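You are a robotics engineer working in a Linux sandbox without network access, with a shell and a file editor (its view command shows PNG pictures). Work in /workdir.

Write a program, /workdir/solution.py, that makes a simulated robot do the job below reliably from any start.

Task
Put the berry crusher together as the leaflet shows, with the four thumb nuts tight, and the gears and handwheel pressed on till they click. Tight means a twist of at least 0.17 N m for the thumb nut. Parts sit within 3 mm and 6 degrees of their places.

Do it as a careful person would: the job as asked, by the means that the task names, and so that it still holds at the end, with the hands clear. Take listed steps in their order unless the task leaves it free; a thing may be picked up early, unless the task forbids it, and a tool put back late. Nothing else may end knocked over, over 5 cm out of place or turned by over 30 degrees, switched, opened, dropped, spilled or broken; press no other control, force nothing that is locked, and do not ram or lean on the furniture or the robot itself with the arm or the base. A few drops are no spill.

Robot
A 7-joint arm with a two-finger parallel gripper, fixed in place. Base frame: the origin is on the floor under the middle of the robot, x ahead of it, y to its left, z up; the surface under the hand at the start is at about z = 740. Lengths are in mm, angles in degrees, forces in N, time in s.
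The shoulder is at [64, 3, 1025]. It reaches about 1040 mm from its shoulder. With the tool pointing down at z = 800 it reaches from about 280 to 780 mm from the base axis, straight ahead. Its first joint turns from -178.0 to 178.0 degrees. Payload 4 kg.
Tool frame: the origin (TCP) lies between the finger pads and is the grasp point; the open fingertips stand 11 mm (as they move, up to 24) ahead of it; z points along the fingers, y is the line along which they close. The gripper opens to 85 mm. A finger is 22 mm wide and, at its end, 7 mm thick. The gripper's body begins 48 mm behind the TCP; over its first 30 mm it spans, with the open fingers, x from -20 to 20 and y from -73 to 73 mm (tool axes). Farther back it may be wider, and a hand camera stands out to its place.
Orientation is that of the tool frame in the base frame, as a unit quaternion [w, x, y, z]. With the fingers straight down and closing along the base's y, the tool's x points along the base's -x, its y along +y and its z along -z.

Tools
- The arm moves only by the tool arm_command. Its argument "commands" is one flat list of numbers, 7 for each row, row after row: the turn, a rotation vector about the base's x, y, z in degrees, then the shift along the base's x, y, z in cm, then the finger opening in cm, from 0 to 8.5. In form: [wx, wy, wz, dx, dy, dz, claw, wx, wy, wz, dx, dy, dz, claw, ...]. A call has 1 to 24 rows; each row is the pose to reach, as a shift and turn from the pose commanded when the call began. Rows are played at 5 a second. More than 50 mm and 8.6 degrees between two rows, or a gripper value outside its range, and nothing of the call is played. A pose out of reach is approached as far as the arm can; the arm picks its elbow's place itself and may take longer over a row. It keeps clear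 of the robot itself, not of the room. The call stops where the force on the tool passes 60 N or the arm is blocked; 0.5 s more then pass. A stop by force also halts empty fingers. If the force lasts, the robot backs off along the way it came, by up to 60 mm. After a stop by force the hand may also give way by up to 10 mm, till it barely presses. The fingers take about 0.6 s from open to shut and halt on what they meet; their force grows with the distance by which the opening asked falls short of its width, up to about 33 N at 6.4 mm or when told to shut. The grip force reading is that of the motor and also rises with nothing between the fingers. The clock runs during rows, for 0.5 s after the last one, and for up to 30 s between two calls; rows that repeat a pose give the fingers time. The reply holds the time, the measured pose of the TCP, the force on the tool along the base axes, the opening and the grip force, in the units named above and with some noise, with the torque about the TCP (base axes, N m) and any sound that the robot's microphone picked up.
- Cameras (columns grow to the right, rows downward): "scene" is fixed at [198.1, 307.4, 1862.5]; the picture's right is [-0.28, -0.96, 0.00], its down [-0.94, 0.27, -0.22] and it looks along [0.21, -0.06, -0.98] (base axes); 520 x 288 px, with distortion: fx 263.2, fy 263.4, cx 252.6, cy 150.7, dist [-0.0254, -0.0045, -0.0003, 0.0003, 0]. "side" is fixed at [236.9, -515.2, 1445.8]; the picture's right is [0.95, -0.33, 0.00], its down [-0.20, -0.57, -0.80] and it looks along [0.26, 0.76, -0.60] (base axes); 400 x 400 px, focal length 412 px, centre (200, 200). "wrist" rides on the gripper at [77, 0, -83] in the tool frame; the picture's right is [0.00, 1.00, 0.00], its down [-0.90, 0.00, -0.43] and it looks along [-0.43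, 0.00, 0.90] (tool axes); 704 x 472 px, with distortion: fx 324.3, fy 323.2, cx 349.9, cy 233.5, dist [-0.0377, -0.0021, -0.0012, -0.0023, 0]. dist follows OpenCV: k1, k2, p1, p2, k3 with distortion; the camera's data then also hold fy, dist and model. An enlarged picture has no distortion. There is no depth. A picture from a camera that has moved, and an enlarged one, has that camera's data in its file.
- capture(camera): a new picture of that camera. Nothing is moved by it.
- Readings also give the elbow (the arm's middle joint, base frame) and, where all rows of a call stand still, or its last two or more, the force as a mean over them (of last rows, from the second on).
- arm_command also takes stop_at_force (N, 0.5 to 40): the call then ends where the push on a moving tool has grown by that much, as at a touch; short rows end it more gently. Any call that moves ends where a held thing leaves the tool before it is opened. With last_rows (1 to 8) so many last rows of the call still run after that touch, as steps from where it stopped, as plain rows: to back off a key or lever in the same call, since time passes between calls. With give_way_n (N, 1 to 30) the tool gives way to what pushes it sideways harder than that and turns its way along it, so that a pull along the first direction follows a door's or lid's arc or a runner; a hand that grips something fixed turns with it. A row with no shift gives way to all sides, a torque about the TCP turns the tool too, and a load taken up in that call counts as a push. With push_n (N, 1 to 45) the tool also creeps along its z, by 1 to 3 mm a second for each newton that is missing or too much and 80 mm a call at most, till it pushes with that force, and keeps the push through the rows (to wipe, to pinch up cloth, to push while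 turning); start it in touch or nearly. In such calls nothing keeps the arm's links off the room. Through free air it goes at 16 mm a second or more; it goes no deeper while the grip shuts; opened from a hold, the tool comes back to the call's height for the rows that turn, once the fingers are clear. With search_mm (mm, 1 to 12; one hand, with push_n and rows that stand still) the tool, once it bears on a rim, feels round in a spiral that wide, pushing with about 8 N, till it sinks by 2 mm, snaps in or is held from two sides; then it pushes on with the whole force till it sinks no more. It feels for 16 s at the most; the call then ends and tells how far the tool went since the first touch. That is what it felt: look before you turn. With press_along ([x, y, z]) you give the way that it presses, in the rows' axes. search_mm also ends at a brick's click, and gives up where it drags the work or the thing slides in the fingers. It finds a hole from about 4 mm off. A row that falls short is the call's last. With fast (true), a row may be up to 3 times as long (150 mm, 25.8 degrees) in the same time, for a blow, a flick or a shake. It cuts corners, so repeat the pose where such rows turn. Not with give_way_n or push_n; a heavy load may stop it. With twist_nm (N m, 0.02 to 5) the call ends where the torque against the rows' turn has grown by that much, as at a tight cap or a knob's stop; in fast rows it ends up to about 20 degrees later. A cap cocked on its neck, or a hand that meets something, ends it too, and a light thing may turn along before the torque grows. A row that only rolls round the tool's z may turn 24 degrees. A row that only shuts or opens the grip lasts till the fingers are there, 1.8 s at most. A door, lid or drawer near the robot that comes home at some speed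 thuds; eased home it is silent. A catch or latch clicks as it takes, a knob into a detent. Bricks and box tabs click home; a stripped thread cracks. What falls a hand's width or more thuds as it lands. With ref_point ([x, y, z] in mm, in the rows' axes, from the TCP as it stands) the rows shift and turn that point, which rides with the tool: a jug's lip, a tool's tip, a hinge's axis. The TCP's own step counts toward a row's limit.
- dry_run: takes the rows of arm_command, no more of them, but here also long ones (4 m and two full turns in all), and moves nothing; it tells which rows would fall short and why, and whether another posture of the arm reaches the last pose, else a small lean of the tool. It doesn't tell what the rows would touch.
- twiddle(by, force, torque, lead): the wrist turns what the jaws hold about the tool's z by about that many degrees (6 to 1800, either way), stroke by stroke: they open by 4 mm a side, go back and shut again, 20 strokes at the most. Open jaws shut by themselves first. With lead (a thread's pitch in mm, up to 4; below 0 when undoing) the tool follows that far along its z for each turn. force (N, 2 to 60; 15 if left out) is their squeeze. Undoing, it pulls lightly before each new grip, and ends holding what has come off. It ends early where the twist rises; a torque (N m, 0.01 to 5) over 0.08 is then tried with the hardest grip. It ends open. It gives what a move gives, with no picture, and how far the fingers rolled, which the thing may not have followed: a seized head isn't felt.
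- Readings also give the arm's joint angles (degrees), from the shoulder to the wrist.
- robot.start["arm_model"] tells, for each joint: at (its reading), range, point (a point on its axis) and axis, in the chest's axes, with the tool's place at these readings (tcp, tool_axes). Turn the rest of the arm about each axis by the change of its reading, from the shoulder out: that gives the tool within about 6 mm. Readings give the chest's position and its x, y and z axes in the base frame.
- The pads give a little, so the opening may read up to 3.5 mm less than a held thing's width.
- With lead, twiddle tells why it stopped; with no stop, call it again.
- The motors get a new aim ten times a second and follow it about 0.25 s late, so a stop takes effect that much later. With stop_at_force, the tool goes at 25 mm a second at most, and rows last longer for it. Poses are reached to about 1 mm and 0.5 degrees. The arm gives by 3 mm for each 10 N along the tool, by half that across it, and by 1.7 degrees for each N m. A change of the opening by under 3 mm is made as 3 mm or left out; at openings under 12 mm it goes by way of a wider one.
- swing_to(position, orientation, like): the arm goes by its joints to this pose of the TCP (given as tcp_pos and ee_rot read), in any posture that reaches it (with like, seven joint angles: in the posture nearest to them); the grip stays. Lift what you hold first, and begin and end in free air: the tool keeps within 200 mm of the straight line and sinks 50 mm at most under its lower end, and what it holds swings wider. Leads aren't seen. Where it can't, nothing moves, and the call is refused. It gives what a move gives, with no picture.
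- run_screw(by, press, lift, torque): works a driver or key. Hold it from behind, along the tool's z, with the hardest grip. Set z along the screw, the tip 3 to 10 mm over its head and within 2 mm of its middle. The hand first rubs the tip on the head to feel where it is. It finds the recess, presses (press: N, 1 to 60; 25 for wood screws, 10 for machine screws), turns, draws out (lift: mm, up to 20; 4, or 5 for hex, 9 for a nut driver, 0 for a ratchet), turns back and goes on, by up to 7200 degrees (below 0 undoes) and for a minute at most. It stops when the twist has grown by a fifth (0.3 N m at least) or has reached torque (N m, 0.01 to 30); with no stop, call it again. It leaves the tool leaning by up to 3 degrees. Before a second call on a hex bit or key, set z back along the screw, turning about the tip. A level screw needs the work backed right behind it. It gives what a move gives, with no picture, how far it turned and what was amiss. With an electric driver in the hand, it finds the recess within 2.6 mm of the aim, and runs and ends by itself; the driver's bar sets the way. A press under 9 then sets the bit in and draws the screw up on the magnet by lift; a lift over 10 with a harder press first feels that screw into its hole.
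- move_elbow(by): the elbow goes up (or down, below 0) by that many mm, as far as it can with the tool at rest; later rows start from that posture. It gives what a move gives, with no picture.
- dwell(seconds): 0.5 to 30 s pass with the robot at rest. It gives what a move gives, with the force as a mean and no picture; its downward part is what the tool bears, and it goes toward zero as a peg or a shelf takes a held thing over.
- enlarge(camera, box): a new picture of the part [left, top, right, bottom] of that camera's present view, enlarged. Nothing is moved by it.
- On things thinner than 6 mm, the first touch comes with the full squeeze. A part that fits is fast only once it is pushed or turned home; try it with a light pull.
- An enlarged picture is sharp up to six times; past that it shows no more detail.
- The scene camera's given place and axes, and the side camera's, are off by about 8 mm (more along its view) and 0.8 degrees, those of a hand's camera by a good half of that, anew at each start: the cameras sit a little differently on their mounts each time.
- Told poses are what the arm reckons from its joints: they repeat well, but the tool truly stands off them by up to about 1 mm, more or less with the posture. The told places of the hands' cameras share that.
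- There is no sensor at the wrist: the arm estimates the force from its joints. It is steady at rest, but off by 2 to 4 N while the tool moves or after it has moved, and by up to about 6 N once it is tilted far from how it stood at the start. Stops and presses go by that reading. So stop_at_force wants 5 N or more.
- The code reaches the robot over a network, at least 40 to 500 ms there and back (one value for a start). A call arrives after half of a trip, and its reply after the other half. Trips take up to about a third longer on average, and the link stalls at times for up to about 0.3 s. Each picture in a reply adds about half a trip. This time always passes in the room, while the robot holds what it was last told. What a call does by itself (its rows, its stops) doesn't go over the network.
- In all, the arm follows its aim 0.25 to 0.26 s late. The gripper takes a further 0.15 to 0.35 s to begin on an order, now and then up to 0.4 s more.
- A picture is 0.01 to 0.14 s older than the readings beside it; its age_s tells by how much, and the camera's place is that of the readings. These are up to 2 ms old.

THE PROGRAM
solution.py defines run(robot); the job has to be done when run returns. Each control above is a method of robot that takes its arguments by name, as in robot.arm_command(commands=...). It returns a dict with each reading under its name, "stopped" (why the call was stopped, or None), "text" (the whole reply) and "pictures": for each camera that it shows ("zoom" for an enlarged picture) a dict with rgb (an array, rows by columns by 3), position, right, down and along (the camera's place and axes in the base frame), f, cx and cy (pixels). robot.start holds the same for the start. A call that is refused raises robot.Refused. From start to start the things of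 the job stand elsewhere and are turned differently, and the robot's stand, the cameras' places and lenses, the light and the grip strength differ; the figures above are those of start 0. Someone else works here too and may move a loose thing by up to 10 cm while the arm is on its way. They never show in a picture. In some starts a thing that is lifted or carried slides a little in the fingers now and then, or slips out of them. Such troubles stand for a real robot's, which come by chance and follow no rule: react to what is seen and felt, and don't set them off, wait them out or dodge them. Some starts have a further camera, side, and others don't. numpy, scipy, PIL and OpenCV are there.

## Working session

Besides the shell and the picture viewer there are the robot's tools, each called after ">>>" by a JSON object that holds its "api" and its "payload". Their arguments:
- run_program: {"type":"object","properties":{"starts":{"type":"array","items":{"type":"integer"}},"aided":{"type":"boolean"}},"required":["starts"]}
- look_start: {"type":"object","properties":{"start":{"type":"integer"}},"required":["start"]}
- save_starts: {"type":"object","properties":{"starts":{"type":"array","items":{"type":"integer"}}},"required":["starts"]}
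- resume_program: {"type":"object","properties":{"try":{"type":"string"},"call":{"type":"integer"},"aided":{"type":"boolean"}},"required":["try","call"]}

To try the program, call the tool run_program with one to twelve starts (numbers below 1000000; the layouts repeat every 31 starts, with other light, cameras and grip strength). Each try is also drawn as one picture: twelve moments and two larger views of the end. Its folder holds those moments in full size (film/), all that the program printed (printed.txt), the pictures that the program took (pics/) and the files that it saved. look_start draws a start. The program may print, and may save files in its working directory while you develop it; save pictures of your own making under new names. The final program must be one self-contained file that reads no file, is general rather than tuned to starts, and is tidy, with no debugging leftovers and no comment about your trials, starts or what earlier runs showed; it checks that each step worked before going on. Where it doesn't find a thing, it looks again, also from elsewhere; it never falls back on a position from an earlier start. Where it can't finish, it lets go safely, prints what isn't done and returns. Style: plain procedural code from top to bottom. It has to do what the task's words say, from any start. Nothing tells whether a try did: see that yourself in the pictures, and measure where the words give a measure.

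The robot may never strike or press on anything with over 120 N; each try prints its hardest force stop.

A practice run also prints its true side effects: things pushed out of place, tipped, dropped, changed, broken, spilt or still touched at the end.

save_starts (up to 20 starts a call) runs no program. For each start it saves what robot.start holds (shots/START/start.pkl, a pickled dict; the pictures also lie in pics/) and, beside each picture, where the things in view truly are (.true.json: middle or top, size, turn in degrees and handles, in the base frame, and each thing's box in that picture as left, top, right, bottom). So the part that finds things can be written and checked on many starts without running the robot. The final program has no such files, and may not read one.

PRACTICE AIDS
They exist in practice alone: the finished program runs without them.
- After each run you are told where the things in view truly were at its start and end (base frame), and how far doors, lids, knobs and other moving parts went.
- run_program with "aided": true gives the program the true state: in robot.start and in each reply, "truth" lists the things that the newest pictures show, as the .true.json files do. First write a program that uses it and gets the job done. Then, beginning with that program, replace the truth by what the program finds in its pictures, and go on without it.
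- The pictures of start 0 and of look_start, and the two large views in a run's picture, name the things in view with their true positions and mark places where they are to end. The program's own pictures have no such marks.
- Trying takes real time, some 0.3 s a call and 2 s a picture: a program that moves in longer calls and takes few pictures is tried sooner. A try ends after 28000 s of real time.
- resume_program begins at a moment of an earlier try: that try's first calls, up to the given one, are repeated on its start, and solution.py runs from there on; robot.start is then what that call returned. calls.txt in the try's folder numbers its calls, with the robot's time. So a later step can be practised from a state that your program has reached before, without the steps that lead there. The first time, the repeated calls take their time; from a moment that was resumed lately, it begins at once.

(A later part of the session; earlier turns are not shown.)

```bash
cd /workdir && cat src/30_vision.py src/50_motion.py
```

```text
# ---------------------------------------------------------------- pictures and edge fitting

def make_view(picture):
    """A picture with its camera; self.cover lists the solids that may hide things in it."""
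    axes = np.column_stack([picture['right'], picture['down'], picture['along']])
    rgb = np.ascontiguousarray(picture['rgb'])
    tone = cv2.GaussianBlur(rgb.astype(np.float32), (0, 0), 0.7)
    grain = float(np.median(abs(tone[:, 2:] - tone[:, :-2]))) / 2
    told = pose(picture['position'], Rotation.from_matrix(axes).as_matrix())
    return SimpleNamespace(rgb=rgb, tone=tone, grain=max(grain, 0.15), told=told, T=told, cover=[],
                           focal=np.array([picture['f'], picture.get('fy', picture['f'])], float),
                           centre=np.array([picture['cx'], picture['cy']]) - 0.5,
                           dist=np.array(picture.get('dist', np.zeros(5)), float))


def project(view, points):
    p = apply(inverse(view.T), points)
    x, y = np.moveaxis(p[..., :2] / np.maximum(p[..., 2:], 1.0), -1, 0).clip(-1.6, 1.6)
    k1, k2, p1, p2, k3 = view.dist
    r2 = x * x + y * y
    k = 1 + r2 * (k1 + r2 * (k2 + r2 * k3))
    xy = [x * k + 2 * p1 * x * y + p2 * (r2 + 2 * x * x), y * k + p1 * (r2 + 2 * y * y) + 2 * p2 * x * y]
    return np.where(p[..., 2:] > 1, np.stack(xy, -1) * view.focal + view.centre, -1e4)


def on_level(view, pixels, z):
    """Where the rays through these pixels meet the level z."""
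    xy = (np.array(pixels, float).reshape(-1, 1, 2) - view.centre) / view.focal
    xy = cv2.undistortPoints(xy, np.eye(3), view.dist)[:, 0]
    rays = np.column_stack([xy, np.ones(len(xy))]) @ view.T[:3, :3].T
    return view.T[:3, 3] + rays * ((z - view.T[2, 3]) / rays[:, 2:])


def in_picture(view, pixels, margin=3):
    return ((pixels > margin) & (pixels < np.array(view.rgb.shape[1::-1]) - 1 - margin)).all(-1)


def sample(image, pixels):
    pixels = pixels.astype(np.float32)
    return cv2.remap(image, pixels[..., 0], pixels[..., 1], cv2.INTER_LINEAR, borderMode=cv2.BORDER_REPLICATE)


def visible_edges(view, model, T, cover=()):
    """The model's edge points that the view shows: index, place, pixel and normal in the picture."""
    eye = apply(inverse(T), view.T[:3, 3])
    to_eye = eye - model.points
    facing = (to_eye * model.first).sum(1) * (to_eye * model.second).sum(1)
    index = np.flatnonzero((~model.smooth | (facing < 0)) & in_picture(view, project(view, apply(T, model.points))))
    index = index[~hidden(model.planes, model.points[index], eye)]
    index = index[~hidden(view.cover + list(cover), apply(T, model.points[index]), view.T[:3, 3])]
    points = apply(T, model.points[index])
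    pixels = project(view, points)
    along = project(view, points + 0.2 * model.tangents[index] @ T[:3, :3].T) - pixels
    scale = view.focal[0] / apply(inverse(view.T), points)[:, 2]
    keep = np.linalg.norm(along, axis=1) > 0.04 * scale
    along = unit(along[keep])
    return SimpleNamespace(index=index[keep], points=points[keep], pixels=pixels[keep], along=along,
                           normals=along[:, ::-1] * [1, -1], scale=scale[keep], weights=model.weights[index[keep]])


def edge_profiles(view, edges, reach):
    """Edge strength across each edge point, pixel by pixel, in units of the picture's grain."""
    steps = np.arange(-reach - 1, reach + 2)
    across = edges.pixels[:, None] + steps[None, :, None] * edges.normals[:, None]
    strips = [sample(view.tone, across + k * edges.along[:, None]) for k in (-3, -1.5, 0, 1.5, 3)]
    mean = sum(strips) / 5
    slope = np.linalg.norm(mean[:, 2:] - mean[:, :-2], axis=2) / 2
    drift = np.linalg.norm(strips[4] + strips[3] - strips[1] - strips[0], axis=2)[:, 1:-1] / 9
    return np.maximum(slope - 0.8 * drift, 0) / view.grain * in_picture(view, across[:, 1:-1], 1)


def nearest_edges(profiles, spread):
    """Offset (pixels) and weight of the likeliest edge in each profile."""
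    left, mid, right = profiles[:, :-2], profiles[:, 1:-1], profiles[:, 2:]
    steps = np.arange(mid.shape[1]) - mid.shape[1] // 2
    offsets = steps + ((left - right) / np.minimum(2 * (left - 2 * mid + right), -1e-6)).clip(-0.5, 0.5)
    strength = np.where((mid >= left) & (mid > right) & (mid > 2), mid, 0)
    best = (np.sqrt(strength) * np.exp(-0.5 * (offsets / spread[:, None]) ** 2)).argmax(1)
    rows = np.arange(len(mid))
    found = strength[rows, best]
    return offsets[rows, best], found / (found + 4)


def twists(T, shifts=(), turns=()):
    """Free motions of a thing: shifts along, and turns about, axes of the frame T."""
    rows = [np.r_[np.zeros(3), T[:3, :3] @ a] for a in shifts]
    for a in turns:
        w = np.radians(T[:3, :3] @ a)
        rows.append(np.r_[w, np.cross(T[:3, 3], w)])
    return np.array(rows)


def displaced(T, motions, amounts):
    w, v = np.split(np.asarray(amounts) @ motions, 2)
    return pose(T[:3, 3] + np.cross(w, T[:3, 3]) + v, rotation(np.degrees(w)) @ T[:3, :3])


def pixel_rates(view, edges, motions):
    """How far each edge point moves in the picture for one unit of each motion."""
    moved = edges.points + 0.05 * (np.cross(motions[:, None, :3], edges.points) + motions[:, None, 3:])
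    return (project(view, moved) - edges.pixels) / 0.05


def edge_rates(view, edges, motions):
    return (pixel_rates(view, edges, motions) * edges.normals).sum(2).T


def edge_channels(tone, grain):
    """Edge strength from 0 to 1 at each pixel, for each of eight directions of the edge's normal."""
    gx, gy = (cv2.Sobel(tone, cv2.CV_32F, *order, scale=1 / 8) for order in ((1, 0), (0, 1)))
    xx, xy, yy = (cv2.GaussianBlur((a * b).sum(2), (0, 0), 0.8) for a, b in ((gx, gx), (gx, gy), (gy, gy)))
    sharp = np.sqrt((xx - yy) ** 2 + 4 * xy ** 2)
    strength = np.maximum(np.sqrt(sharp) / grain - 1.5, 0)
    strength /= strength + 6
    cos, sin = (xx - yy) / (sharp + 1e-6), 2 * xy / (sharp + 1e-6)
    return [strength * np.maximum(cos * float(np.cos(a)) + sin * float(np.sin(a)), 0) ** 2
            for a in np.arange(8) * np.pi / 4]


def channel_of(normals):
    return np.rint(np.arctan2(normals[..., 1], normals[..., 0]) / np.pi * 8).astype(int) % 8


def widened_channels(view, radius):
    """A view's edge channels as bytes, widened by so many pixels; the newest ones are kept for use."""
    maps = next((maps for other, r, maps in S.channels if other is view and r == radius), None)
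    if maps is None:
        if radius:
            disc = cv2.getStructuringElement(cv2.MORPH_ELLIPSE, (radius | 1, radius | 1))
            maps = np.array([cv2.GaussianBlur(cv2.dilate(c, disc), (0, 0), radius / 2) for c in widened_channels(view, 0)])
        else:
            maps = np.array([(255 * c).astype(np.uint8) for c in edge_channels(view.tone, view.grain)])
        S.channels = S.channels[-11:] + [(view, radius, maps)]
    return maps


def coarse_fit(views, model, T, motions, spans, cover=()):
    """Try a grid of displacements within the spans; gives the pose that meets the most edges, and its score."""
    count = {1: 41, 2: 25, 3: 15, 4: 9}.get(len(spans), 5)
    grid = np.stack(np.meshgrid(*[np.linspace(-s, s, count) for s in spans]), -1).reshape(-1, len(spans))
    total, used = -1e-4 * ((grid / spans) ** 2).sum(1), 5
    for view in views:
        edges = visible_edges(view, model, T, cover)
        if len(edges.index) < 5:
            continue
        rates = pixel_rates(view, edges, motions)
        cell = np.median((np.linalg.norm(rates, axis=2).T * spans).max(1)) / (count - 1)
        maps = widened_channels(view, int(np.clip(round(cell), 1, 12)))
        stride = 1 + len(edges.index) // 250
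        channels = channel_of(edges.normals)
        for i in range(0, len(channels), stride):
            u, v = np.rint(edges.pixels[i] + grid @ rates[:, i]).astype(int).T
            strength = maps[channels[i], v.clip(0, maps.shape[1] - 1), u.clip(0, maps.shape[2] - 1)]
            total += strength * (edges.weights[i] * stride / 255)
        used += edges.weights.sum()
    return displaced(T, motions, grid[total.argmax()]), total.max() / used


def matched_edges(view, model, T, spread, cover=()):
    """The model's visible edge points, each with the picture's nearest edge within about spread mm."""
    edges = visible_edges(view, model, T, cover)
    if len(edges.index) < 3:
        return None
    width = np.maximum(spread * edges.scale, 0.9)
    edges.offsets, strength = nearest_edges(edge_profiles(view, edges, int(2.5 * width.max()) + 2), width)
    edges.met = np.minimum(1.4 * strength, 1) * (abs(edges.offsets) < 1.3 * width)
    edges.pull = np.sqrt(strength * edges.weights) / (1 + (edges.offsets / width) ** 2) / np.maximum(0.25 * edges.scale, 0.7)
    return edges


def fine_fit(views, model, T, motions, cover=(), spreads=(1.5, 1.0, 0.7, 0.5, 0.35, 0.35), slack=20.0):
    """Pull the model onto the nearest edges; gives the pose and the share of its edges that are met.

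    The slack tells, for each motion, about how far the true pose may be from the given one.
    """
    gone, stiffness = np.zeros(len(motions)), np.ones(len(motions)) / np.square(slack)
    for spread in spreads:
        square, side, met, seen = np.zeros((len(motions),) * 2), np.zeros(len(motions)), 0.0, 0.0
        for view in views:
            edges = matched_edges(view, model, T, spread, cover)
            if edges:
                rows = edge_rates(view, edges, motions) * edges.pull[:, None]
                square, side = square + rows.T @ rows, side + rows.T @ (edges.offsets * edges.pull)
                met, seen = met + edges.met @ edges.weights, seen + edges.weights.sum()
        trust = min(1, 60 / max(seen, 1))
        step = np.linalg.solve(trust * square + np.diag(stiffness + 0.05), trust * side - stiffness * gone)
        T, gone = displaced(T, motions, step), gone + step
    return T, met / max(seen, 15)


def advantage(view, model, T, other, cover=()):
    """How much better a pose meets the picture than another, from -1 to 1, on the edges where the two differ."""
    shares = []
    for own, rival in ((T, other), (other, T)):
        edges = matched_edges(view, model, own, 0.35, cover)
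        if not edges:
            return 0.0
        apart = ((project(view, apply(rival, model.points[edges.index])) - edges.pixels) * edges.normals).sum(1)
        weights = edges.weights * (abs(apart) > np.maximum(0.6 * edges.scale, 1.5))
        shares.append(edges.met @ weights / max(weights.sum(), 4))
    return shares[0] - shares[1]
# ---------------------------------------------------------------- moving the arm

class Trouble(Exception):
    """A step did not go as it should."""


class Hopeless(Exception):
    """The job cannot be finished."""


def take_readings(reply):
    if 'tcp_pos' in reply:
        w, x, y, z = reply['ee_rot']
        S.tool = pose(reply['tcp_pos'], Rotation.from_quat([x, y, z, w]).as_matrix())
        S.force, S.moment = np.array(reply['contact_force'], float), np.array(reply['moment'], float)
        S.width = reply['width']
        S.joints = np.array(reply['joint angles'], float)
    if any(line.startswith('heard') and ('snap' in line or 'click' in line) for line in reply['text'].splitlines()):
        S.fastened = True
    return reply


def read_arm(start):
    arm = start['arm_model']
    shoulder, elbow, wrist = (np.array(arm['point'][i]) for i in (1, 3, 5))
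    S.shoulder = np.array(start['chest position']) + (*arm['point'][0][:2], shoulder[2])
    S.upper_arm, S.forearm, S.hand = norm(elbow - shoulder), norm(wrist - elbow), norm(arm['tcp'] - wrist)


def posture(T):
    """Joint angles for a tool pose with the elbow up, and the reach (mm) that is left to spare."""
    wrist = T[:3, 3] - S.hand * T[:3, 2] - S.shoulder
    a, b, d = S.upper_arm, S.forearm, norm(wrist)
    lift = np.degrees(np.arccos(np.clip((a * a + d * d - b * b) / (2 * a * d), -1, 1)))
    bend = np.degrees(np.arccos(np.clip((d * d - a * a - b * b) / (2 * a * b), -1, 1)))
    swing, lean = heading(wrist), angle_between(wrist, Z) - lift
    M = (rotation(Z * swing) @ rotation(Y * (lean + bend))).T @ T[:3, :3] @ rotation(Z * 180)
    roll, pitch = -heading(M[:, 2]), angle_between(M[:, 2], Z)
    if abs(roll) > 90 and pitch < 40:
        roll, pitch = wrap(roll + 180), -pitch
    spin = -heading((rotation(Y * -pitch) @ rotation(Z * roll) @ M)[:, 0])
    return np.array([swing, lean, 0, bend, roll, pitch, spin]), a + b - d


def strain(T):
    """Zero for a comfortable pose, growing toward the arm's limits; infinite beyond them."""
    q, spare = posture(T)
    if spare < 6 or q[3] > 141 or abs(q[4]) > 135 or abs(q[5]) > 113 or abs(q[6]) > 168 or abs(q[0]) > 168:
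        return np.inf
    return float(np.sum(np.maximum([(35 - spare) / 15, (q[3] - 132) / 8, (q[5] - 100) / 12, (abs(q[6]) - 145) / 20,
                                    (20 - q[5]) / 20 * min(1, abs(q[4]) / 20)], 0)))


def hand_pose(place, roll, lean=(0, 0)):
    """A tool pose by its roll (0: camera outward) and its lean (outward, to the left) from straight down."""
    bearing = heading(np.asarray(place) - S.shoulder)
    return pose(place, rotation(Z * bearing) @ rotation((lean[1], -lean[0], 0)) @ rotation(Z * roll) @ rotation(X * 180))


def tool_pose(q):
    """The tool's pose in a posture with the elbow up."""
    swing, lean, _, bend, roll, pitch, spin = q
    upper, fore = (rotation(Z * swing) @ rotation(Y * angle) for angle in (lean, lean + bend))
    axes = fore @ rotation(Z * -roll) @ rotation(Y * pitch) @ rotation(Z * (180 - spin))
    return pose(S.shoulder + S.upper_arm * upper[:, 2] + S.forearm * fore[:, 2] + S.hand * axes[:, 2], axes)


def line(start, end, step=45.0, angle=8.0):
    """Poses along the straight way from one tool pose to another."""
    offset, spin = end[:3, 3] - start[:3, 3], rotation_vector(end[:3, :3] @ start[:3, :3].T)
    count = int(max(1, np.ceil(norm(offset) / step), np.ceil(norm(spin) / angle)))
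    return [pose(start[:3, 3] + offset * t, rotation(spin * t) @ start[:3, :3]) for t in np.arange(1, count + 1) / count]


def raised(T, by):
    return shift(z=by) @ T


def play(poses, **options):
    """Run through tool poses at the present opening; gives the last reply."""
    for first in range(0, len(poses), 20):
        chunk = poses[first:first + 20]
        rows = [[*rotation_vector(T[:3, :3] @ S.aim[:3, :3].T), *(T[:3, 3] - S.aim[:3, 3]) / 10, S.opening / 10]
                for T in chunk]
        reply = take_readings(S.robot.arm_command(commands=np.round(rows, 4).ravel().tolist(), **options))
        cut_short = reply['stopped'] or 'out of reach' in reply['text']
        S.aim = S.tool if cut_short else chunk[-1]
        if cut_short:
            break
    return reply


def go(*targets, step=45.0):
    """Straight moves through free air; a hand that ends a little off is given time, then led on from where it is."""
    poses = [S.aim]
    for T in targets:
        poses += line(poses[-1], T, step)
    goal, reply = poses[-1], play(poses[1:] + poses[-1:])
    for afresh in (False, True, False):
        if not reply['stopped'] and norm(S.force) < 20 and 3 < norm(S.tool[:3, 3] - goal[:3, 3]) < 40:
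            log('   resync', afresh, S.tool[:3, 3] - goal[:3, 3], S.force)
            S.aim = S.tool if afresh else S.aim
            reply = play(line(S.aim, goal, step) + [goal] * 2)
    if reply['stopped'] or norm(S.tool[:3, 3] - goal[:3, 3]) > 10:
        raise Trouble(f"the hand did not get through ({reply['stopped'] or 'out of reach'})")


def set_opening(opening):
    S.opening = float(np.clip(opening, 0, 85))
    return play([S.aim] * 3)


def within_reach(T):
    """The pose itself, or the nearest one toward the shoulder that the arm can take."""
    for _ in range(60):
        if posture(T)[1] >= 12:
            break
        T = pose(-5 * direction(heading(T[:3, 3] - S.shoulder))) @ T
    return T


def lifted(T, level):
    """The pose raised to a level, with the hand leaning back as far as the wrist needs."""
    for _ in range(4 if level > T[2, 3] else 0):
        q = posture(within_reach(raised(T, level - T[2, 3])))[0]
        q[5] = min(q[5], 111)
        T = tool_pose(q)
    return T


def arc(start, end):
    """Poses on the way that the joints take, which keeps all of them within their ranges."""
    a, b = posture(start)[0], posture(end)[0]
    near = S.joints[6] + (S.joints[4] - a[4]) * np.cos(np.radians(a[5]))
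    a[6] = near + wrap(a[6] - near)
    count = int(norm((b - a) * (2, 2, 0, 1.5, 1, 1, 1)) / 7) + 1
    return [tool_pose(a + (b - a) * t) for t in np.arange(1, count + 1) / count]


def swing(T):
    """Go to a pose in free air in the posture with the elbow up."""
    x, y, z, w = Rotation.from_matrix(T[:3, :3]).as_quat().tolist()
    take_readings(S.robot.swing_to(position=T[:3, 3].tolist(), orientation=[w, x, y, z], like=posture(T)[0].tolist()))
    S.aim = S.tool


def unwind():
    """Raise the hand and swing back to the usual posture, where the elbow has drifted aside or the wrist has turned over.

    A load is swung only where the wrist need not be turned over to hold it so.
    """
    drifted, turned_over = abs(wrap(S.joints[2])) > 68, S.joints[5] < 10
    if turned_over and posture(S.tool)[0][5] > 25 if S.held else drifted or turned_over:
        above = hand_pose(S.shoulder * (1, 1, 0) + 480 * direction(heading(S.aim[:3, 3] - S.shoulder)) + (S.bench + 380) * Z, 0)
        play(line(S.aim, lifted(S.aim, S.bench + 330)))
        if S.tool[2, 3] < S.bench + 280:
            play(line(S.aim, pose(above[:3, 3], S.aim[:3, :3])))
        log('   UNWIND', S.joints, S.tool[2, 3] - S.bench)
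        with suppress(S.robot.Refused):
            swing(above)


def creep(T, way, run, tolerance):
    """Come to a pose along a way in short steps, aiming off sideways as far as the arm's friction asks.

    Gives that offset.
    """
    offset = np.zeros(3)
    for _ in range(4):
        for left in np.linspace(run, 0, 4):
            P = pose(-way * left) @ T
            go(pose(offset) @ P)
            error = P[:3, 3] - S.tool[:3, 3]
            error -= way * (error @ way)
            if left:
                offset = (offset + 0.6 * error * (left < run)).clip(-2, 2)
        if norm(error) < tolerance:
            break
        offset = (offset + 0.6 * error).clip(-2, 2)
    return offset
```

```bash
cd /workdir && cat src/60_find.py src/65_detect.py
```

```text
# ---------------------------------------------------------------- looking

def wrist_view(picture):
    view = make_view(picture)
    view.T = view.told @ S.mount_error
    view.tool, view.width = S.tool, S.width
    view.cover = placed_planes([(n, d + 1.2) for n, d in map(planes_of, finger_solids(S.width))], S.tool)
    return view


def look():
    return wrist_view(S.robot.capture(camera='wrist')['pictures']['wrist'])


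def look_closely():
    """The part of the wrist camera's view that lies beside the fingers, enlarged twice."""
    return wrist_view(S.robot.enlarge(camera='wrist', box=[176, 46, 528, 282])['pictures']['zoom'])


def viewpoint(target, distance, roll, lean=(0, 0)):
    """A tool pose from which the camera sees the target beside the fingers."""
    sight = rotation(Y * -13) @ Z * distance + S.mount[:3, 3]
    T = hand_pose(target, roll, lean)
    for _ in range(6):
        T = hand_pose(target - T[:3, :3] @ sight, roll, lean)
    return T


def colour_mask(view, colour):
    """Pixels of a plain colour, once the light's tint and strength are taken out."""
    r, g, b = np.moveaxis((view.tone + 3) / S.tint, -1, 0)
    beige = (abs(r / g - 1.09) < 0.06) & (abs(b / g - 0.8) < 0.05) & (g > 70)
    light = np.percentile(g[beige], 70) if beige.mean() > 0.02 else 150
    tests = {'green': lambda: (g > 1.22 * r) & (g > 1.08 * b) & (g > 16),
             'red': lambda: (r > 1.7 * g) & (g < 1.45 * b) & (r > 0.3 * light),
             'blue': lambda: (b > 1.35 * r) & (b > 1.1 * g) & (b > 0.23 * light),
             'bronze': lambda: (r > 1.2 * g) & (r < 2.2 * g) & (g > 1.55 * b) & (r > 0.27 * light),
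             'black': lambda: (g < 0.7 * light) & (b > 0.84 * g) & (r < 1.25 * g) & (g < 1.12 * r) & (b < 1.2 * r),
             'paper': lambda: (g > 0.8 * light) & (b > 0.85 * g) & (b < g) & (r < 1.15 * g),
             'beige': lambda: beige & (g > 0.6 * light)}
    return tests[colour]().astype(np.uint8)


def green_patch(view):
    """The middle of the largest green patch that could be the frame, or None."""
    mask = cv2.morphologyEx(colour_mask(view, 'green'), cv2.MORPH_CLOSE, np.ones((5, 5)))
    best = (3000, None)
    for contour in cv2.findContours(mask, cv2.RETR_EXTERNAL, cv2.CHAIN_APPROX_SIMPLE)[0]:
        outline = on_level(view, contour, S.bench + 30)[:, :2].astype(np.float32)
        middle, sides, _ = cv2.minAreaRect(outline)
        area = cv2.contourArea(outline)
        if area > best[0] and max(sides) < 400 and 250 < norm(middle - S.shoulder[:2]) < 900:
            best = (area, np.array([*middle, S.bench + 50]))
    return best[1]


def flat_motions(T):
    return twists(T, (X, Y), (Z,))


def frame_in(view):
    """The frame's pose, but for half a turn, from one view; None if it is not there."""
    middle = green_patch(view)
    if middle is None:
        return None
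    model = S.kinds['frame'].model
    guesses = [flat_pose(*middle[:2], S.bench, yaw) for yaw in range(0, 180, 10)]
    T = max((coarse_fit([view], model, G, flat_motions(G), (28, 28, 5)) for G in guesses), key=lambda fit: fit[1])[0]
    T = coarse_fit([view], model, T, twists(T, (X, Y, Z), (Z,)), (4, 4, 8, 2))[0]
    T, met = fine_fit([view], model, T, twists(T, (X, Y, Z), (Z,)), spreads=(3, 2, 1.5, 1, 0.7))
    return T if met > 0.45 else None


def sweep_poses():
    return [hand_pose(S.shoulder * (1, 1, 0) + 480 * direction(bearing) + (S.bench + 380) * Z, 90)
            for bearing in (30, 60, 90, 120, 0, -30, -60, -90)]


def find_frame():
    """Take up a posture with the elbow up over the green frame and find its pose roughly."""
    pictures = S.robot.start['pictures']
    patches = [green_patch(make_view(pictures[name])) for name in ('scene', 'wrist', 'side') if name in pictures]
    hints = [within_reach(viewpoint(p, 350, 90)) for p in patches if p is not None]
    for T in hints + sweep_poses():
        try:
            if abs(wrap(S.joints[2])) > 30 or S.joints[1] < 0:
                swing(T)
            travel(T, 300)
        except S.robot.Refused:
            continue
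        patch = green_patch(look())
        if patch is not None:
            travel(within_reach(viewpoint(patch, 320, 90)), 250)
            frame = frame_in(look())
            if frame is not None:
                return frame
    raise Trouble('the frame was not found')


def adjust_camera(views, frame):
    """Solve for the camera's true place on the hand, and for the frame, from views all round the frame."""
    model = S.kinds['frame'].model
    located = []
    for view in views:
        motions = twists(raised(frame, 60), (X, Y, Z), (Z,))
        T = coarse_fit([view], model, frame, motions[:3], (14, 14, 14))[0]
        T = coarse_fit([view], model, T, motions, (3, 3, 4, 2))[0]
        T, met = fine_fit([view], model, T, twists(raised(T, 60), (X, Y, Z), (X, Y, Z)), spreads=(2, 1.5, 1, .7, .5, .4))
        if met > 0.5:
            located.append((view.told, inverse(view.T) @ T))
    if len(located) < 4:
        raise Trouble('the frame was not seen from enough sides')
    corners = np.array([(x, y, z) for x in (-70, 70) for y in (-70, 70) for z in (0, 100)], float)

    def misfit(x):
        error, F = pose(x[:3], rotation(x[3:6])), flat_pose(*x[6:])
        gaps = [(apply(told @ error @ seen, corners) - apply(F, corners)).ravel() for told, seen in located]
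        return np.concatenate(gaps + [x[:3] / 5, x[3:6], [(x[8] - S.bench) / 2]])

    x = least_squares(misfit, np.r_[np.zeros(6), frame[:3, 3], heading(frame[:3, 0])], loss='soft_l1', f_scale=0.5).x
    if np.median(abs(misfit(x))) > 0.8:
        raise Trouble('the views of the frame disagree')
    return pose(x[:3], rotation(x[3:6])), flat_pose(*x[6:])


def lettering(views, frame):
    """How white the base plate is where its word FRONT should be."""
    points = apply(frame, [(x, y, 5) for x in np.arange(-18, 18, 0.7) for y in np.arange(-83, -76, 0.7)])
    solids = placed_planes(S.kinds['frame'].model.planes, frame)
    shares = []
    for view in views:
        pixels = project(view, points)
        seen = in_picture(view, pixels) & ~hidden(solids + view.cover, points + 0.3 * Z, view.T[:3, 3])
        if seen.sum() > 150:
            shares.append(np.ptp(np.percentile(sample(view.tone, pixels[seen][None])[0, :, 0], (10, 90))))
    return np.median(shares) if shares else 0.0


def bench_tint(views):
    """How the light tints things, told by the beige bench round the frame."""
    places = np.array([S.frame[:3, 3] + radius * direction(a) for radius in (150, 180, 210) for a in range(0, 360, 3)])
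    pixels = [project(view, places) for view in views]
    colours = np.vstack([sample(view.tone, p[None])[0, in_picture(view, p)] + 3 for view, p in zip(views, pixels)])
    colours = colours[colours[:, 1] > np.median(colours[:, 1]) * 0.8]
    return (np.median(colours / colours[:, 1:2], axis=0) / (1.09, 1, 0.8)).astype(np.float32)


def calibrate():
    frame = find_frame()
    middle = frame[:3, 3] + 55 * Z
    views = []
    for distance, roll, lean in ((300, 150, (22, 0)), (235, 90, (5, 0)), (290, 90, (12, -25)), (260, 0, (12, 0)),
                                 (290, -90, (12, 25)), (235, -90, (5, 0)), (270, -150, (8, 0))):
        poses = (viewpoint(middle, distance, roll, (lean[0] + more, lean[1])) for more in (0, 8, 16, 24))
        T = next((T for T in poses if strain(T) < np.inf), None)
        if T is not None:
            travel(T, 180)
            views.append(look())
    S.mount_error, frame = adjust_camera(views, frame)
    for view in views:
        view.T = view.told @ S.mount_error
    S.frame = max((frame, frame @ turn(Z, 180)), key=lambda F: lettering(views, F))
    S.bench = S.frame[2, 3]
    S.mount = S.mount @ S.mount_error
    S.tint = bench_tint(views)


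def survey_views(radius, distance, roll):
    """Overlapping pictures of the bench, swept round the shoulder on both sides of the frame."""
    middle = heading(S.frame[:3, 3] - S.shoulder)
    views = []
    for offset in range(-72, 73, 16):
        target = S.shoulder * (1, 1, 0) + radius * direction(middle + offset) + S.bench * Z
        travel(within_reach(viewpoint(target, distance, roll)), 300, opening=85)
        views.append(look())
    return views


def begin(robot):
    S.robot = robot
    take_readings(robot.start)
    read_arm(robot.start)
    S.aim, S.opening = S.tool, 85.0
    S.bench = 740.0
    S.tint = np.ones(3, np.float32)
    S.kinds, S.hands, S.things, S.held, S.last_seen, S.shunned = make_kinds(), {}, [], None, {}, []
    S.mount = inverse(S.tool) @ make_view(robot.start['pictures']['wrist']).told
    S.mount_error, S.fastened, S.channels = np.eye(4), False, []


# ---------------------------------------------------------------- finding the loose parts

CELL, PRESENT, FOUND = 2.0, 0.4, 0.6
SWEEPS = ((570, 450, 90), (430, 400, 75), (700, 420, 105))


def open_pixels(view):
    """Pixels that the hand does not hide."""
    mask = np.ones(view.rgb.shape[:2], np.uint8)
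    for solid in hand_solids(view.width)[:8]:
        corners = project(view, apply(view.tool, solid.reshape(-1, 3)))
        cv2.fillConvexPoly(mask, cv2.convexHull(corners[corners[:, 0] > -9000].astype(np.int32)), 0)
    return cv2.erode(mask, np.ones((9, 9)))


def level_maps(views, places, colour):
    """What the views agree on at a level grid of places: edges in eight directions, a colour, and bare bench."""
    total, weights = np.zeros((10, *places.shape[:2]), np.float32), np.full(places.shape[:2], 0.01, np.float32)
    for view in views:
        rows, columns = (np.flatnonzero(abs(along - eye) < 420)
                         for along, eye in ((places[:, 0, 1], view.T[1, 3]), (places[0, :, 0], view.T[0, 3])))
        if min(len(rows), len(columns)) < 5:
            continue
        window = np.s_[..., rows[0]:rows[-1], columns[0]:columns[-1]]
        near = places[window[1:]]
        pixels = project(view, near)
        steepness = unit(view.T[:3, 3] - near)[..., 2] ** 8
        weight = (in_picture(view, pixels, 6) * sample(open_pixels(view), pixels) * steepness).astype(np.float32)
        total[window] += weight * np.array(edge_channels(sample(view.tone, pixels), view.grain) + [
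            sample(colour_mask(view, colour), pixels) if colour else np.ones_like(weight),
            sample(colour_mask(view, 'beige'), pixels)], np.float32)
        weights[window] += weight
    total /= weights
    return total


def gathered(maps, layers, offsets):
    """For every cell, the mean of the given layers at the given offsets (mm) from it."""
    cells = np.rint(offsets[:, :2] / CELL).astype(int)
    total = np.zeros(maps.shape[1:], np.float32)
    rows, columns = total.shape
    for layer, (u, v) in zip(layers, cells):
        if abs(u) < columns and abs(v) < rows:
            total[max(0, -v):rows - max(0, v), max(0, -u):columns - max(0, u)] += \
                maps[layer, max(0, v):rows + min(0, v), max(0, u):columns + min(0, u)]
    return total / len(cells)


def thinned(items, count):
    return items[np.linspace(0, len(items) - 1, min(count, len(items))).astype(int)]


def colour_points(kind):
    """Points of a thing, on the level of its outline, that should show its colour."""
    x, y = np.meshgrid(*np.linspace(kind.model.low[:2], kind.model.high[:2], 23).T)
    points = np.column_stack([x.ravel(), y.ravel(), np.full(x.size, max(kind.level - 1.5, 1.5))])
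    return thinned(points[inside(kind.model.walls, points, -1)], 41)


def candidates(kind, views, middle, reach, count, overlap=0.25):
    """The likeliest poses of a kind of thing at rest on the bench, within reach of a middle."""
    model = kind.model
    outline = thinned(np.flatnonzero((abs(model.points[:, 2] - kind.level) < 0.1) & (abs(model.tangents[:, 2]) < 0.1)), 71)
    size = np.linalg.norm(model.points[outline, :2], axis=1).max()
    steps = np.arange(-reach - size, reach + size, CELL)
    places = np.stack(np.broadcast_arrays(middle[0] + steps, middle[1] + steps[:, None], S.bench + kind.rest + kind.level), -1)
    maps = level_maps(views, places, kind.colour)
    yaws = np.linspace(0, kind.period, int(kind.period * min(size, 100) / 220) + 1, endpoint=False)
    best, best_yaw, patch = np.zeros(maps.shape[1:]), np.zeros(maps.shape[1:]), colour_points(kind)
    for yaw in yaws if kind.name != 'wheel' else [0]:
        R = turn(Z, yaw)
        score = gathered(maps, channel_of(apply(R, np.cross(model.tangents[outline], Z))), apply(R, model.points[outline]))
        if kind.colour:
            score *= gathered(maps, [8] * len(patch), apply(R, patch))
        best_yaw[score > best] = yaw
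        best = np.maximum(best, score)
    best *= np.minimum(3 * ndimage.uniform_filter(maps[9], int((2 * size + 40) / CELL)), 1)
    best *= np.linalg.norm(places[..., :2] - middle[:2], axis=2) < reach
    peaks = np.argwhere((best == ndimage.maximum_filter(best, 11)) & (best > 0.02))
    poses = (flat_pose(*places[v, u, :2], S.bench + kind.rest, best_yaw[v, u])
             for v, u in sorted(peaks, key=lambda peak: -best[tuple(peak)]))
    return list(islice((T for T in poses if not overlaps(kind, T, overlap)), count))


def footprint(kind, T):
    return cv2.convexHull(apply(T, kind.model.corners)[:, :2].astype(np.float32))


def overlaps(kind, T, share=0.25):
    """Whether a thing in this pose would stand where one of the known things stands."""
    own = footprint(kind, T)
    others = [footprint(thing.kind, thing.T) for thing in S.things if thing.kind.name != 'rack']
    return any(cv2.intersectConvexConvex(own, other)[0] > share * min(cv2.contourArea(own), cv2.contourArea(other))
               for other in others)


def cover_for(T, but=None):
    """The solids of the known things near a pose."""
    return [plane for thing in S.things if thing is not but and thing is not S.held and norm(thing.T[:2, 3] - T[:2, 3]) < 260
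            for plane in placed_planes(thing.kind.model.walls, thing.T)]


def colour_share(kind, views, T):
    if not kind.colour:
        return 1.0
    shares = []
    for view in views:
        pixels = project(view, apply(T, colour_points(kind)))[None]
        seen = (in_picture(view, pixels) * sample(open_pixels(view), pixels)) > 0
        shares += list(sample(colour_mask(view, kind.colour), pixels)[seen])
    return np.mean(shares) if shares else 0.0


def period_of(kind, T):
    """The turn on the bench that repeats the shape of a thing in this pose; zero if it is round."""
    return kind.period if abs(T[2, 2]) > 0.97 else 360


def rest_motions(kind, T):
    return twists(pose(T[:3, 3]), (X, Y), (Z,) if period_of(kind, T) else ())


def confirm(kind, views, T):
    """Fit a candidate to the views that see it best; gives its pose and a score from 0 to 1."""
    def sight(view):
        pixels = project(view, apply(T, thinned(kind.model.points, 30)))[None]
        return np.mean(in_picture(view, pixels) * sample(open_pixels(view), pixels)) * unit(view.T[:3, 3] - T[:3, 3])[2]
    views = sorted(views, key=sight)[-3:]
    size = abs(kind.model.points[:, :2]).max()
    spins = range(0, 360, 20) if kind.name == 'wheel' else (0, 180) if 'roller' in kind.name else (0,)
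    spans = (30, 30, 5) if kind.name == 'leaflet' else (5, 5, 10 if kind.name == 'wheel' else 300 / size)
    motions = rest_motions(kind, T)
    T = max((coarse_fit(views, kind.model, T @ turn(Z, spin), motions, spans[:len(motions)]) for spin in spins),
            key=lambda fit: fit[1])[0]
    T, met = fine_fit(views, kind.model, T, rest_motions(kind, T), spreads=(3, 2, 1.5, 1, 1))
    return T, met * (1.5 if 'gear' in kind.name else 1) * min(1, 0.2 + 1.3 * colour_share(kind, views, T))


def add_thing(kind, T, seated=False, stray=False):
    S.things.append(SimpleNamespace(kind=kind, T=T, level=T[2, 3], seated=seated, stray=stray))
    return S.things[-1]


def detect(kind, views, middle, reach, number):
    """Add up to so many things of a kind to the known things; gives them."""
    fits = [confirm(kind, views, T) for T in candidates(kind, views, middle, reach, number + 3)]
    found = []
    for T, score in sorted(fits, key=lambda fit: -fit[1]):
        log(kind.name, apply(inverse(S.frame), T[:3, 3]).round(), round(heading(T[:3, 0])), round(score, 2), overlaps(kind, T)) if score > 0.25 else None
        if score > 0.4 and len(found) < number and not overlaps(kind, T):
            found.append(add_thing(kind, T))
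    return found


def missing(kind):
    return kind.number - sum(thing.kind is kind for thing in S.things)


def survey():
    """Find the leaflet and all the parts."""
    S.things = []
    add_thing(S.kinds['frame'], S.frame, seated=True)
    for sweep in SWEEPS:
        kinds = [kind for kind in S.kinds.values() if missing(kind) > 0]
        views = survey_views(*sweep) if kinds else []
        for kind in kinds:
            detect(kind, views, S.frame[:3, 3], 620, missing(kind))
    S.used_bench = cv2.convexHull(np.vstack([footprint(thing.kind, thing.T) for thing in S.things]))
    guards = loose('guard')
    if len(guards) == 2:
        middle = (guards[0].T[:3, 3] + guards[1].T[:3, 3]) / 2
        add_thing(S.kinds['rack'], pose((*middle[:2], S.bench), guards[0].T[:3, :3]))


def loose(name):
    return [thing for thing in S.things if thing.kind.name == name and not thing.seated]
```

```bash
cd /workdir && cat src/67_lost.py
```

```text
# ---------------------------------------------------------------- finding a part that was moved or has fallen

def new_colour(kind, view):
    """Pixels of a kind's colour (for bare metal, any but the bench's) that no known thing explains."""
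    mask = colour_mask(view, kind.colour) if kind.colour else 1 - colour_mask(view, 'beige')
    for thing in S.things:
        if kind.colour in (None, thing.kind.colour):
            hull = cv2.convexHull(project(view, apply(thing.T, thing.kind.model.corners)).astype(np.int32))
            if hull.min() > -9000:
                cv2.fillConvexPoly(mask, hull, 0)
    return mask


def colour_blobs(kind, views, middle, reach, top):
    """The middles of the blobs in space, up to the height top, on whose colour the views agree; the likeliest first."""
    steps, levels = np.arange(-reach, reach, 4.0), np.arange(3.0, top, 8)
    votes, seen = np.zeros((2, len(levels) + 1, len(steps), len(steps)), np.float32)
    for view in views:
        masks, free = [colour_mask(view, 'beige')] + [new_colour(kind, view)] * len(levels), open_pixels(view)
        for k, z in enumerate((0, *levels)):
            pixels = project(view, np.stack(np.broadcast_arrays(middle[0] + steps, middle[1] + steps[:, None], S.bench + z), -1))
            shown = in_picture(view, pixels) * sample(free, pixels)
            votes[k] += shown * sample(masks[k], pixels)
            seen[k] += shown
    share = ndimage.uniform_filter(votes / np.maximum(seen, 2.4), (1, 2, 2))
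    outline = ((S.used_bench - middle[:2] + reach) / 4).astype(np.int32)
    on_bench = cv2.fillConvexPoly(np.zeros(share.shape[1:], np.uint8), outline, 1) > 0
    if kind.colour:
        on_bench |= ndimage.uniform_filter(share[0], 41) > 0.4
    share = share[1:] * on_bench
    labels, count = ndimage.label(share > 0.55)
    index = np.arange(1, count + 1)
    bulk = ndimage.sum(share ** 4, labels, index) * 4 * 4 * 8 / np.prod(kind.model.high - kind.model.low)
    centres = ndimage.center_of_mass(share ** 8, labels, index)
    return [np.array([middle[0] - reach + 4 * x, middle[1] - reach + 4 * y, S.bench + 3 + 8 * z])
            for size, (z, y, x) in sorted(zip(bulk, centres), key=lambda blob: abs(np.log(blob[0]))) if 0.03 < size < 12]


def leads(kind, views, middle, reach, top):
    """Places, each with a likely turn, where a thing may be: by its upright outline or by its colour."""
    poses = [pose(middle_of(kind, T), T[:3, :3]) for T in candidates(kind, views, middle, reach, 2, 0.6)]
    blobs = colour_blobs(kind, views, middle, reach, top)[:3]
    return [pose(blob) for blob in blobs] + [T for T in poses if all(norm(T[:3, 3] - blob) > 6 for blob in blobs)]


def refined(kind, views, T, cover):
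    """Fit a thing in all six degrees of freedom; gives the evidence for it, its pose and the share of edges met."""
    motions = twists(pose(middle_of(kind, T)), (X, Y, Z), (X, Y, Z))
    T = coarse_fit(views, kind.model, T, motions[:3], (3, 3, 4), cover)[0]
    T, met = fine_fit(views, kind.model, T, motions, cover, (2.5, 2, 1.5, 1, 1, 0.7, 0.5, 0.5))
    length = sum(visible_edges(view, kind.model, T, cover).weights.sum() for view in views)
    return (met - 0.35) * abs(met - 0.35) * length, T, met


def locate(kind, views, lead):
    """The best fit of a thing near a lead, on whichever side it lies or leans."""
    model, cover = kind.model, cover_for(lead)
    size = norm(model.high - model.low)
    step, motions = min(30, 1400 / size), twists(pose(lead[:3, 3]), (X, Y, Z), (X, Y, Z))
    fits = []
    for side in kind.sides:
        M = rest_pose(kind, side)
        M[:3, 3] -= middle_of(kind, M)
        spans = (9, 9, 12, min(step, period_of(kind, M) + 1) / 2)
        guesses = [coarse_fit(views, model, lead @ turn(Z, yaw) @ M, motions[[0, 1, 2, 5]], spans, cover)
                   for yaw in np.arange(0, period_of(kind, M) or 1, step)]
        for T, _ in sorted(guesses, key=lambda fit: -fit[1])[:2]:
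            leaning = coarse_fit(views, model, raised(T, 10), twists(pose(middle_of(kind, T) + 10 * Z), (Z,), (X, Y)), (18, 18, 18), cover)[0]
            fits += [refined(kind, views, start, cover) for start in (T, leaning)]
    centre = pose(middle_of(kind, np.eye(4)))
    for _ in range(2):
        best = max(fits, key=lambda fit: fit[0])[1]
        for angle in (0, 90, 180, 270) if kind.pinches else (0,):
            T = best @ centre @ turn(Y, angle) @ inverse(centre)
            for along, across, about in ((X, Y, Z), (Y, Z, X), (Z, X, Y)):
                T = coarse_fit(views, model, T, twists(T @ centre, (along, across), (about,)), (4, 4, 18), cover)[0]
            fits.append(refined(kind, views, T, cover))
    fits.sort(key=lambda fit: -fit[0])
    log('   locate', kind.name, apply(inverse(S.frame), lead[:3, 3]).round(), [(round(f[0]), round(float(f[2]), 2), f[1][2, :3].round(1).tolist()) for f in fits[:4]])
    return fits[0]


def straight_edges(views, middle):
    """The normals of the planes through the cameras and the straight edges round a place, with the edges' lengths."""
    normals = []
    for view in views:
        segments = cv2.createLineSegmentDetector().detect(view.rgb[:, :, 1].copy())[0]
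        rays = unit(on_level(view, segments, S.bench) - view.T[:3, 3]).reshape(-1, 2, 3)
        near = np.linalg.norm(np.cross(rays.mean(1), middle - view.T[:3, 3]), axis=1) < 150
        normals += list(np.cross(*rays[near].transpose(1, 0, 2)))
    return unit(normals), np.linalg.norm(normals, axis=1)


def square_axes(views, middle):
    """Sets of three axes along which many straight edges run: the frame's, then those of other things."""
    normals, lengths = straight_edges(views, middle)
    found = [S.frame[:3, :3]]
    for _ in range(3):
        lengths = lengths * np.where(abs(normals @ found[-1]).min(1) < 0.015, 0.2, 1)
        longest = normals[np.argsort(-lengths)[:20]]
        a, b, c = (longest[i.ravel()] for i in np.indices((len(longest),) * 3))
        first = unit(np.cross(a, b))
        second = unit(np.cross(first, c))
        axes = np.stack([first, second, np.cross(first, second)], -1)
        axes = axes[np.linalg.det(axes) > 0.9]
        found.append(max(axes, key=lambda R: lengths @ np.exp(-(abs(normals @ R).min(1) / 0.015) ** 2)))
    return found


def locate_box(kind, views, lead):
    """The best fit of the pan or the hopper round about a lead, however it leans."""
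    model, middle, cover = kind.model, lead[:3, 3], cover_for(lead)
    to_middle, motions = pose(-middle_of(kind, np.eye(4))), twists(np.eye(4), (X, Y, Z))
    quarters = [R for R in Rotation.create_group('O').as_matrix().round() if R[:, 0].sum() > 0]
    guesses = [coarse_fit(views, model, pose((*middle[:2], S.bench + level), axes @ R) @ to_middle, motions, (70, 70, 45))
               for axes in square_axes(views, middle) for R in quarters for level in (65, 145)]
    fits = []
    for T, _ in sorted(guesses, key=lambda fit: -fit[1])[:10]:
        T = coarse_fit(views, model, T, motions, (14, 14, 14), cover)[0]
        fits.append(refined(kind, views, refined(kind, views, T, cover)[1], cover))
    fits.sort(key=lambda fit: (not could_lie(kind, fit[1]), -fit[0]))
    log('   box', kind.name, [(round(f[0]), round(float(f[2]), 2), apply(inverse(S.frame), middle_of(kind, f[1])).round().tolist(), f[1][2, :3].round(1).tolist()) for f in fits[:3]])
    return fits[0]


def settled(kind, T):
    """The exact pose of a thing that is seen to rest on the bench; else its pose as seen."""
    if 'roller' in kind.name:
        T = T @ turn(X, heading(T[2, [2, 1]]) * -1)
    if kind.name == 'guard' and T[2, 2] < -0.7:
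        T = T @ shift(z=40) @ turn(X, 180)
    side = lying_side(kind, T)
    M = rest_pose(kind, side)
    flat = T @ inverse(M)
    if angle_between(flat[:3, 2], Z) < 6 and abs(flat[2, 3] - S.bench) < 2:
        middle = middle_of(kind, T)
        return flat_pose(*middle[:2], S.bench, heading(flat[:3, 0])) @ M
    return T


def views_round(kind, place):
    """Pictures of a place on the bench from three sides, enlarged for a small thing."""
    rise = 65 if kind.name in BOXES else 0
    middle, views = np.array([*place[:2], S.bench + 35 + rise]), []
    for roll, lean in ((100, (8, -8)), (0, (-4, 0)), (-100, (8, 8))):
        poses = (viewpoint(middle, 330, roll + aside, (lean[0] + more, lean[1]))
                 for aside in (0, 35, -35) for more in (0, 8, 16, 24, -8, -16, 32))
        T = next((T for T in poses if strain(T) < np.inf and clearance(hand_model(85), T) > 15), None)
        if T is not None:
            travel(T, 220 + rise, opening=85)
            views.append(look() if rise else look_closely())
    return views


def could_lie(kind, T):
    """Whether a thing in this pose rests on the bench or on other things, and not well inside them."""
    points = apply(T, kind.model.points)
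    height = points[:, 2].min() - S.bench
    twin = any(other.kind is kind and norm(middle_of(kind, other.T) - middle_of(kind, T)) < 12 for other in S.things)
    apart = inside(cover_for(T), points, -1).mean() < (0.06 if kind.name in BOXES else 0.3)
    return apart and not twin and height > -4 and min(height, clearance(kind.model, T)) < 8


def trial_fits(kind, views, guess):
    """Fits of a thing in the pose of a guess, on a free seat near it, and round about."""
    middle = middle_of(kind, guess)
    seats = [S.frame @ step.seat for step in S.steps if step.name == kind.name]
    for T in [guess] + [seat for seat in seats if norm(seat[:2, 3] - middle[:2]) < 80]:
        yield refined(kind, views, T, cover_for(T))
    if kind.name in BOXES:
        yield from (locate_box(kind, views, lead) for lead in [pose(middle)] + leads(kind, views, middle, 260, 150)[:3])
    else:
        yield from (locate(kind, views, lead) for lead in leads(kind, views, middle, 150, 150) + [pose(middle)])


def identify(kind, views, guess, enough):
    """Add a thing to the known things if the views show enough of its edges in or round about a pose; tells if they do."""
    fits = []
    for evidence, T, met in trial_fits(kind, views, guess):
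        if met > enough * kind.plainness and colour_share(kind, views, T) > 0.3 and could_lie(kind, T):
            fits.append((evidence, T, met))
            if met > 0.75 * kind.plainness:
                break
    if fits:
        T = settled(kind, max(fits, key=lambda fit: fit[0])[1])
        log('FOUND', kind.name, apply(inverse(S.frame), middle_of(kind, T)), T[2, :3], max(fits, key=lambda fit: fit[0])[2])
        for view in views: show(view, [(kind.model, T)], cover_for(T))
        add_thing(kind, T, stray=True)
    return bool(fits)


def has_shifted(thing, views):
    """Whether the views have a good sight of a loose thing's place, and miss it there."""
    model, cover = thing.kind.model, cover_for(thing.T, thing)
    if thing.seated or thing.kind.name in ('rack', 'leaflet'):
        return False
    if sum(len(visible_edges(view, model, thing.T, cover).index) > 0.2 * len(model.points) for view in views) < 2:
        return False
    met = fine_fit(views, model, thing.T, twists(thing.T, (X, Y, Z), (Z,)), cover, (2, 1.5, 1, 0.7, 0.5), 3)[1]
    log('   there?', thing.kind.name, met)
    return met < PRESENT * thing.kind.plainness


def inspect(kind, guess, enough):
    """Look closely for a thing in and round about a pose, and for the things that it may have pushed aside."""
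    views = views_round(kind, middle_of(kind, guess))
    if len(views) < 2:
        return
    shifted = [thing for thing in S.things if has_shifted(thing, views)]
    S.things = [thing for thing in S.things if not any(thing is other for other in shifted)]
    identify(kind, views, guess, enough)
    for thing in shifted:
        if identify(thing.kind, views, thing.T, FOUND):
            continue
        if could_lie(thing.kind, thing.T):
            S.things.append(thing)
        else:
            forget(thing)


def find_all(kind):
    """Look for things of a kind that are not where they were: round about, all over the bench, round about for less."""
    last_seen = [S.last_seen.get(kind.name, S.frame)]
    for sweep, enough in [(sweep, FOUND) for sweep in (None, *SWEEPS)] + [(None, 0.45)]:
        if missing(kind):
            guesses = leads(kind, survey_views(*sweep), S.frame[:3, 3], 620, 24)[:3] + [S.frame] if sweep else last_seen
            for guess in guesses:
                if missing(kind):
                    with suppress(Trouble):
                        inspect(kind, guess, enough)


def forget(thing):
    S.things = [other for other in S.things if other is not thing]
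    S.last_seen[thing.kind.name] = thing.T
```

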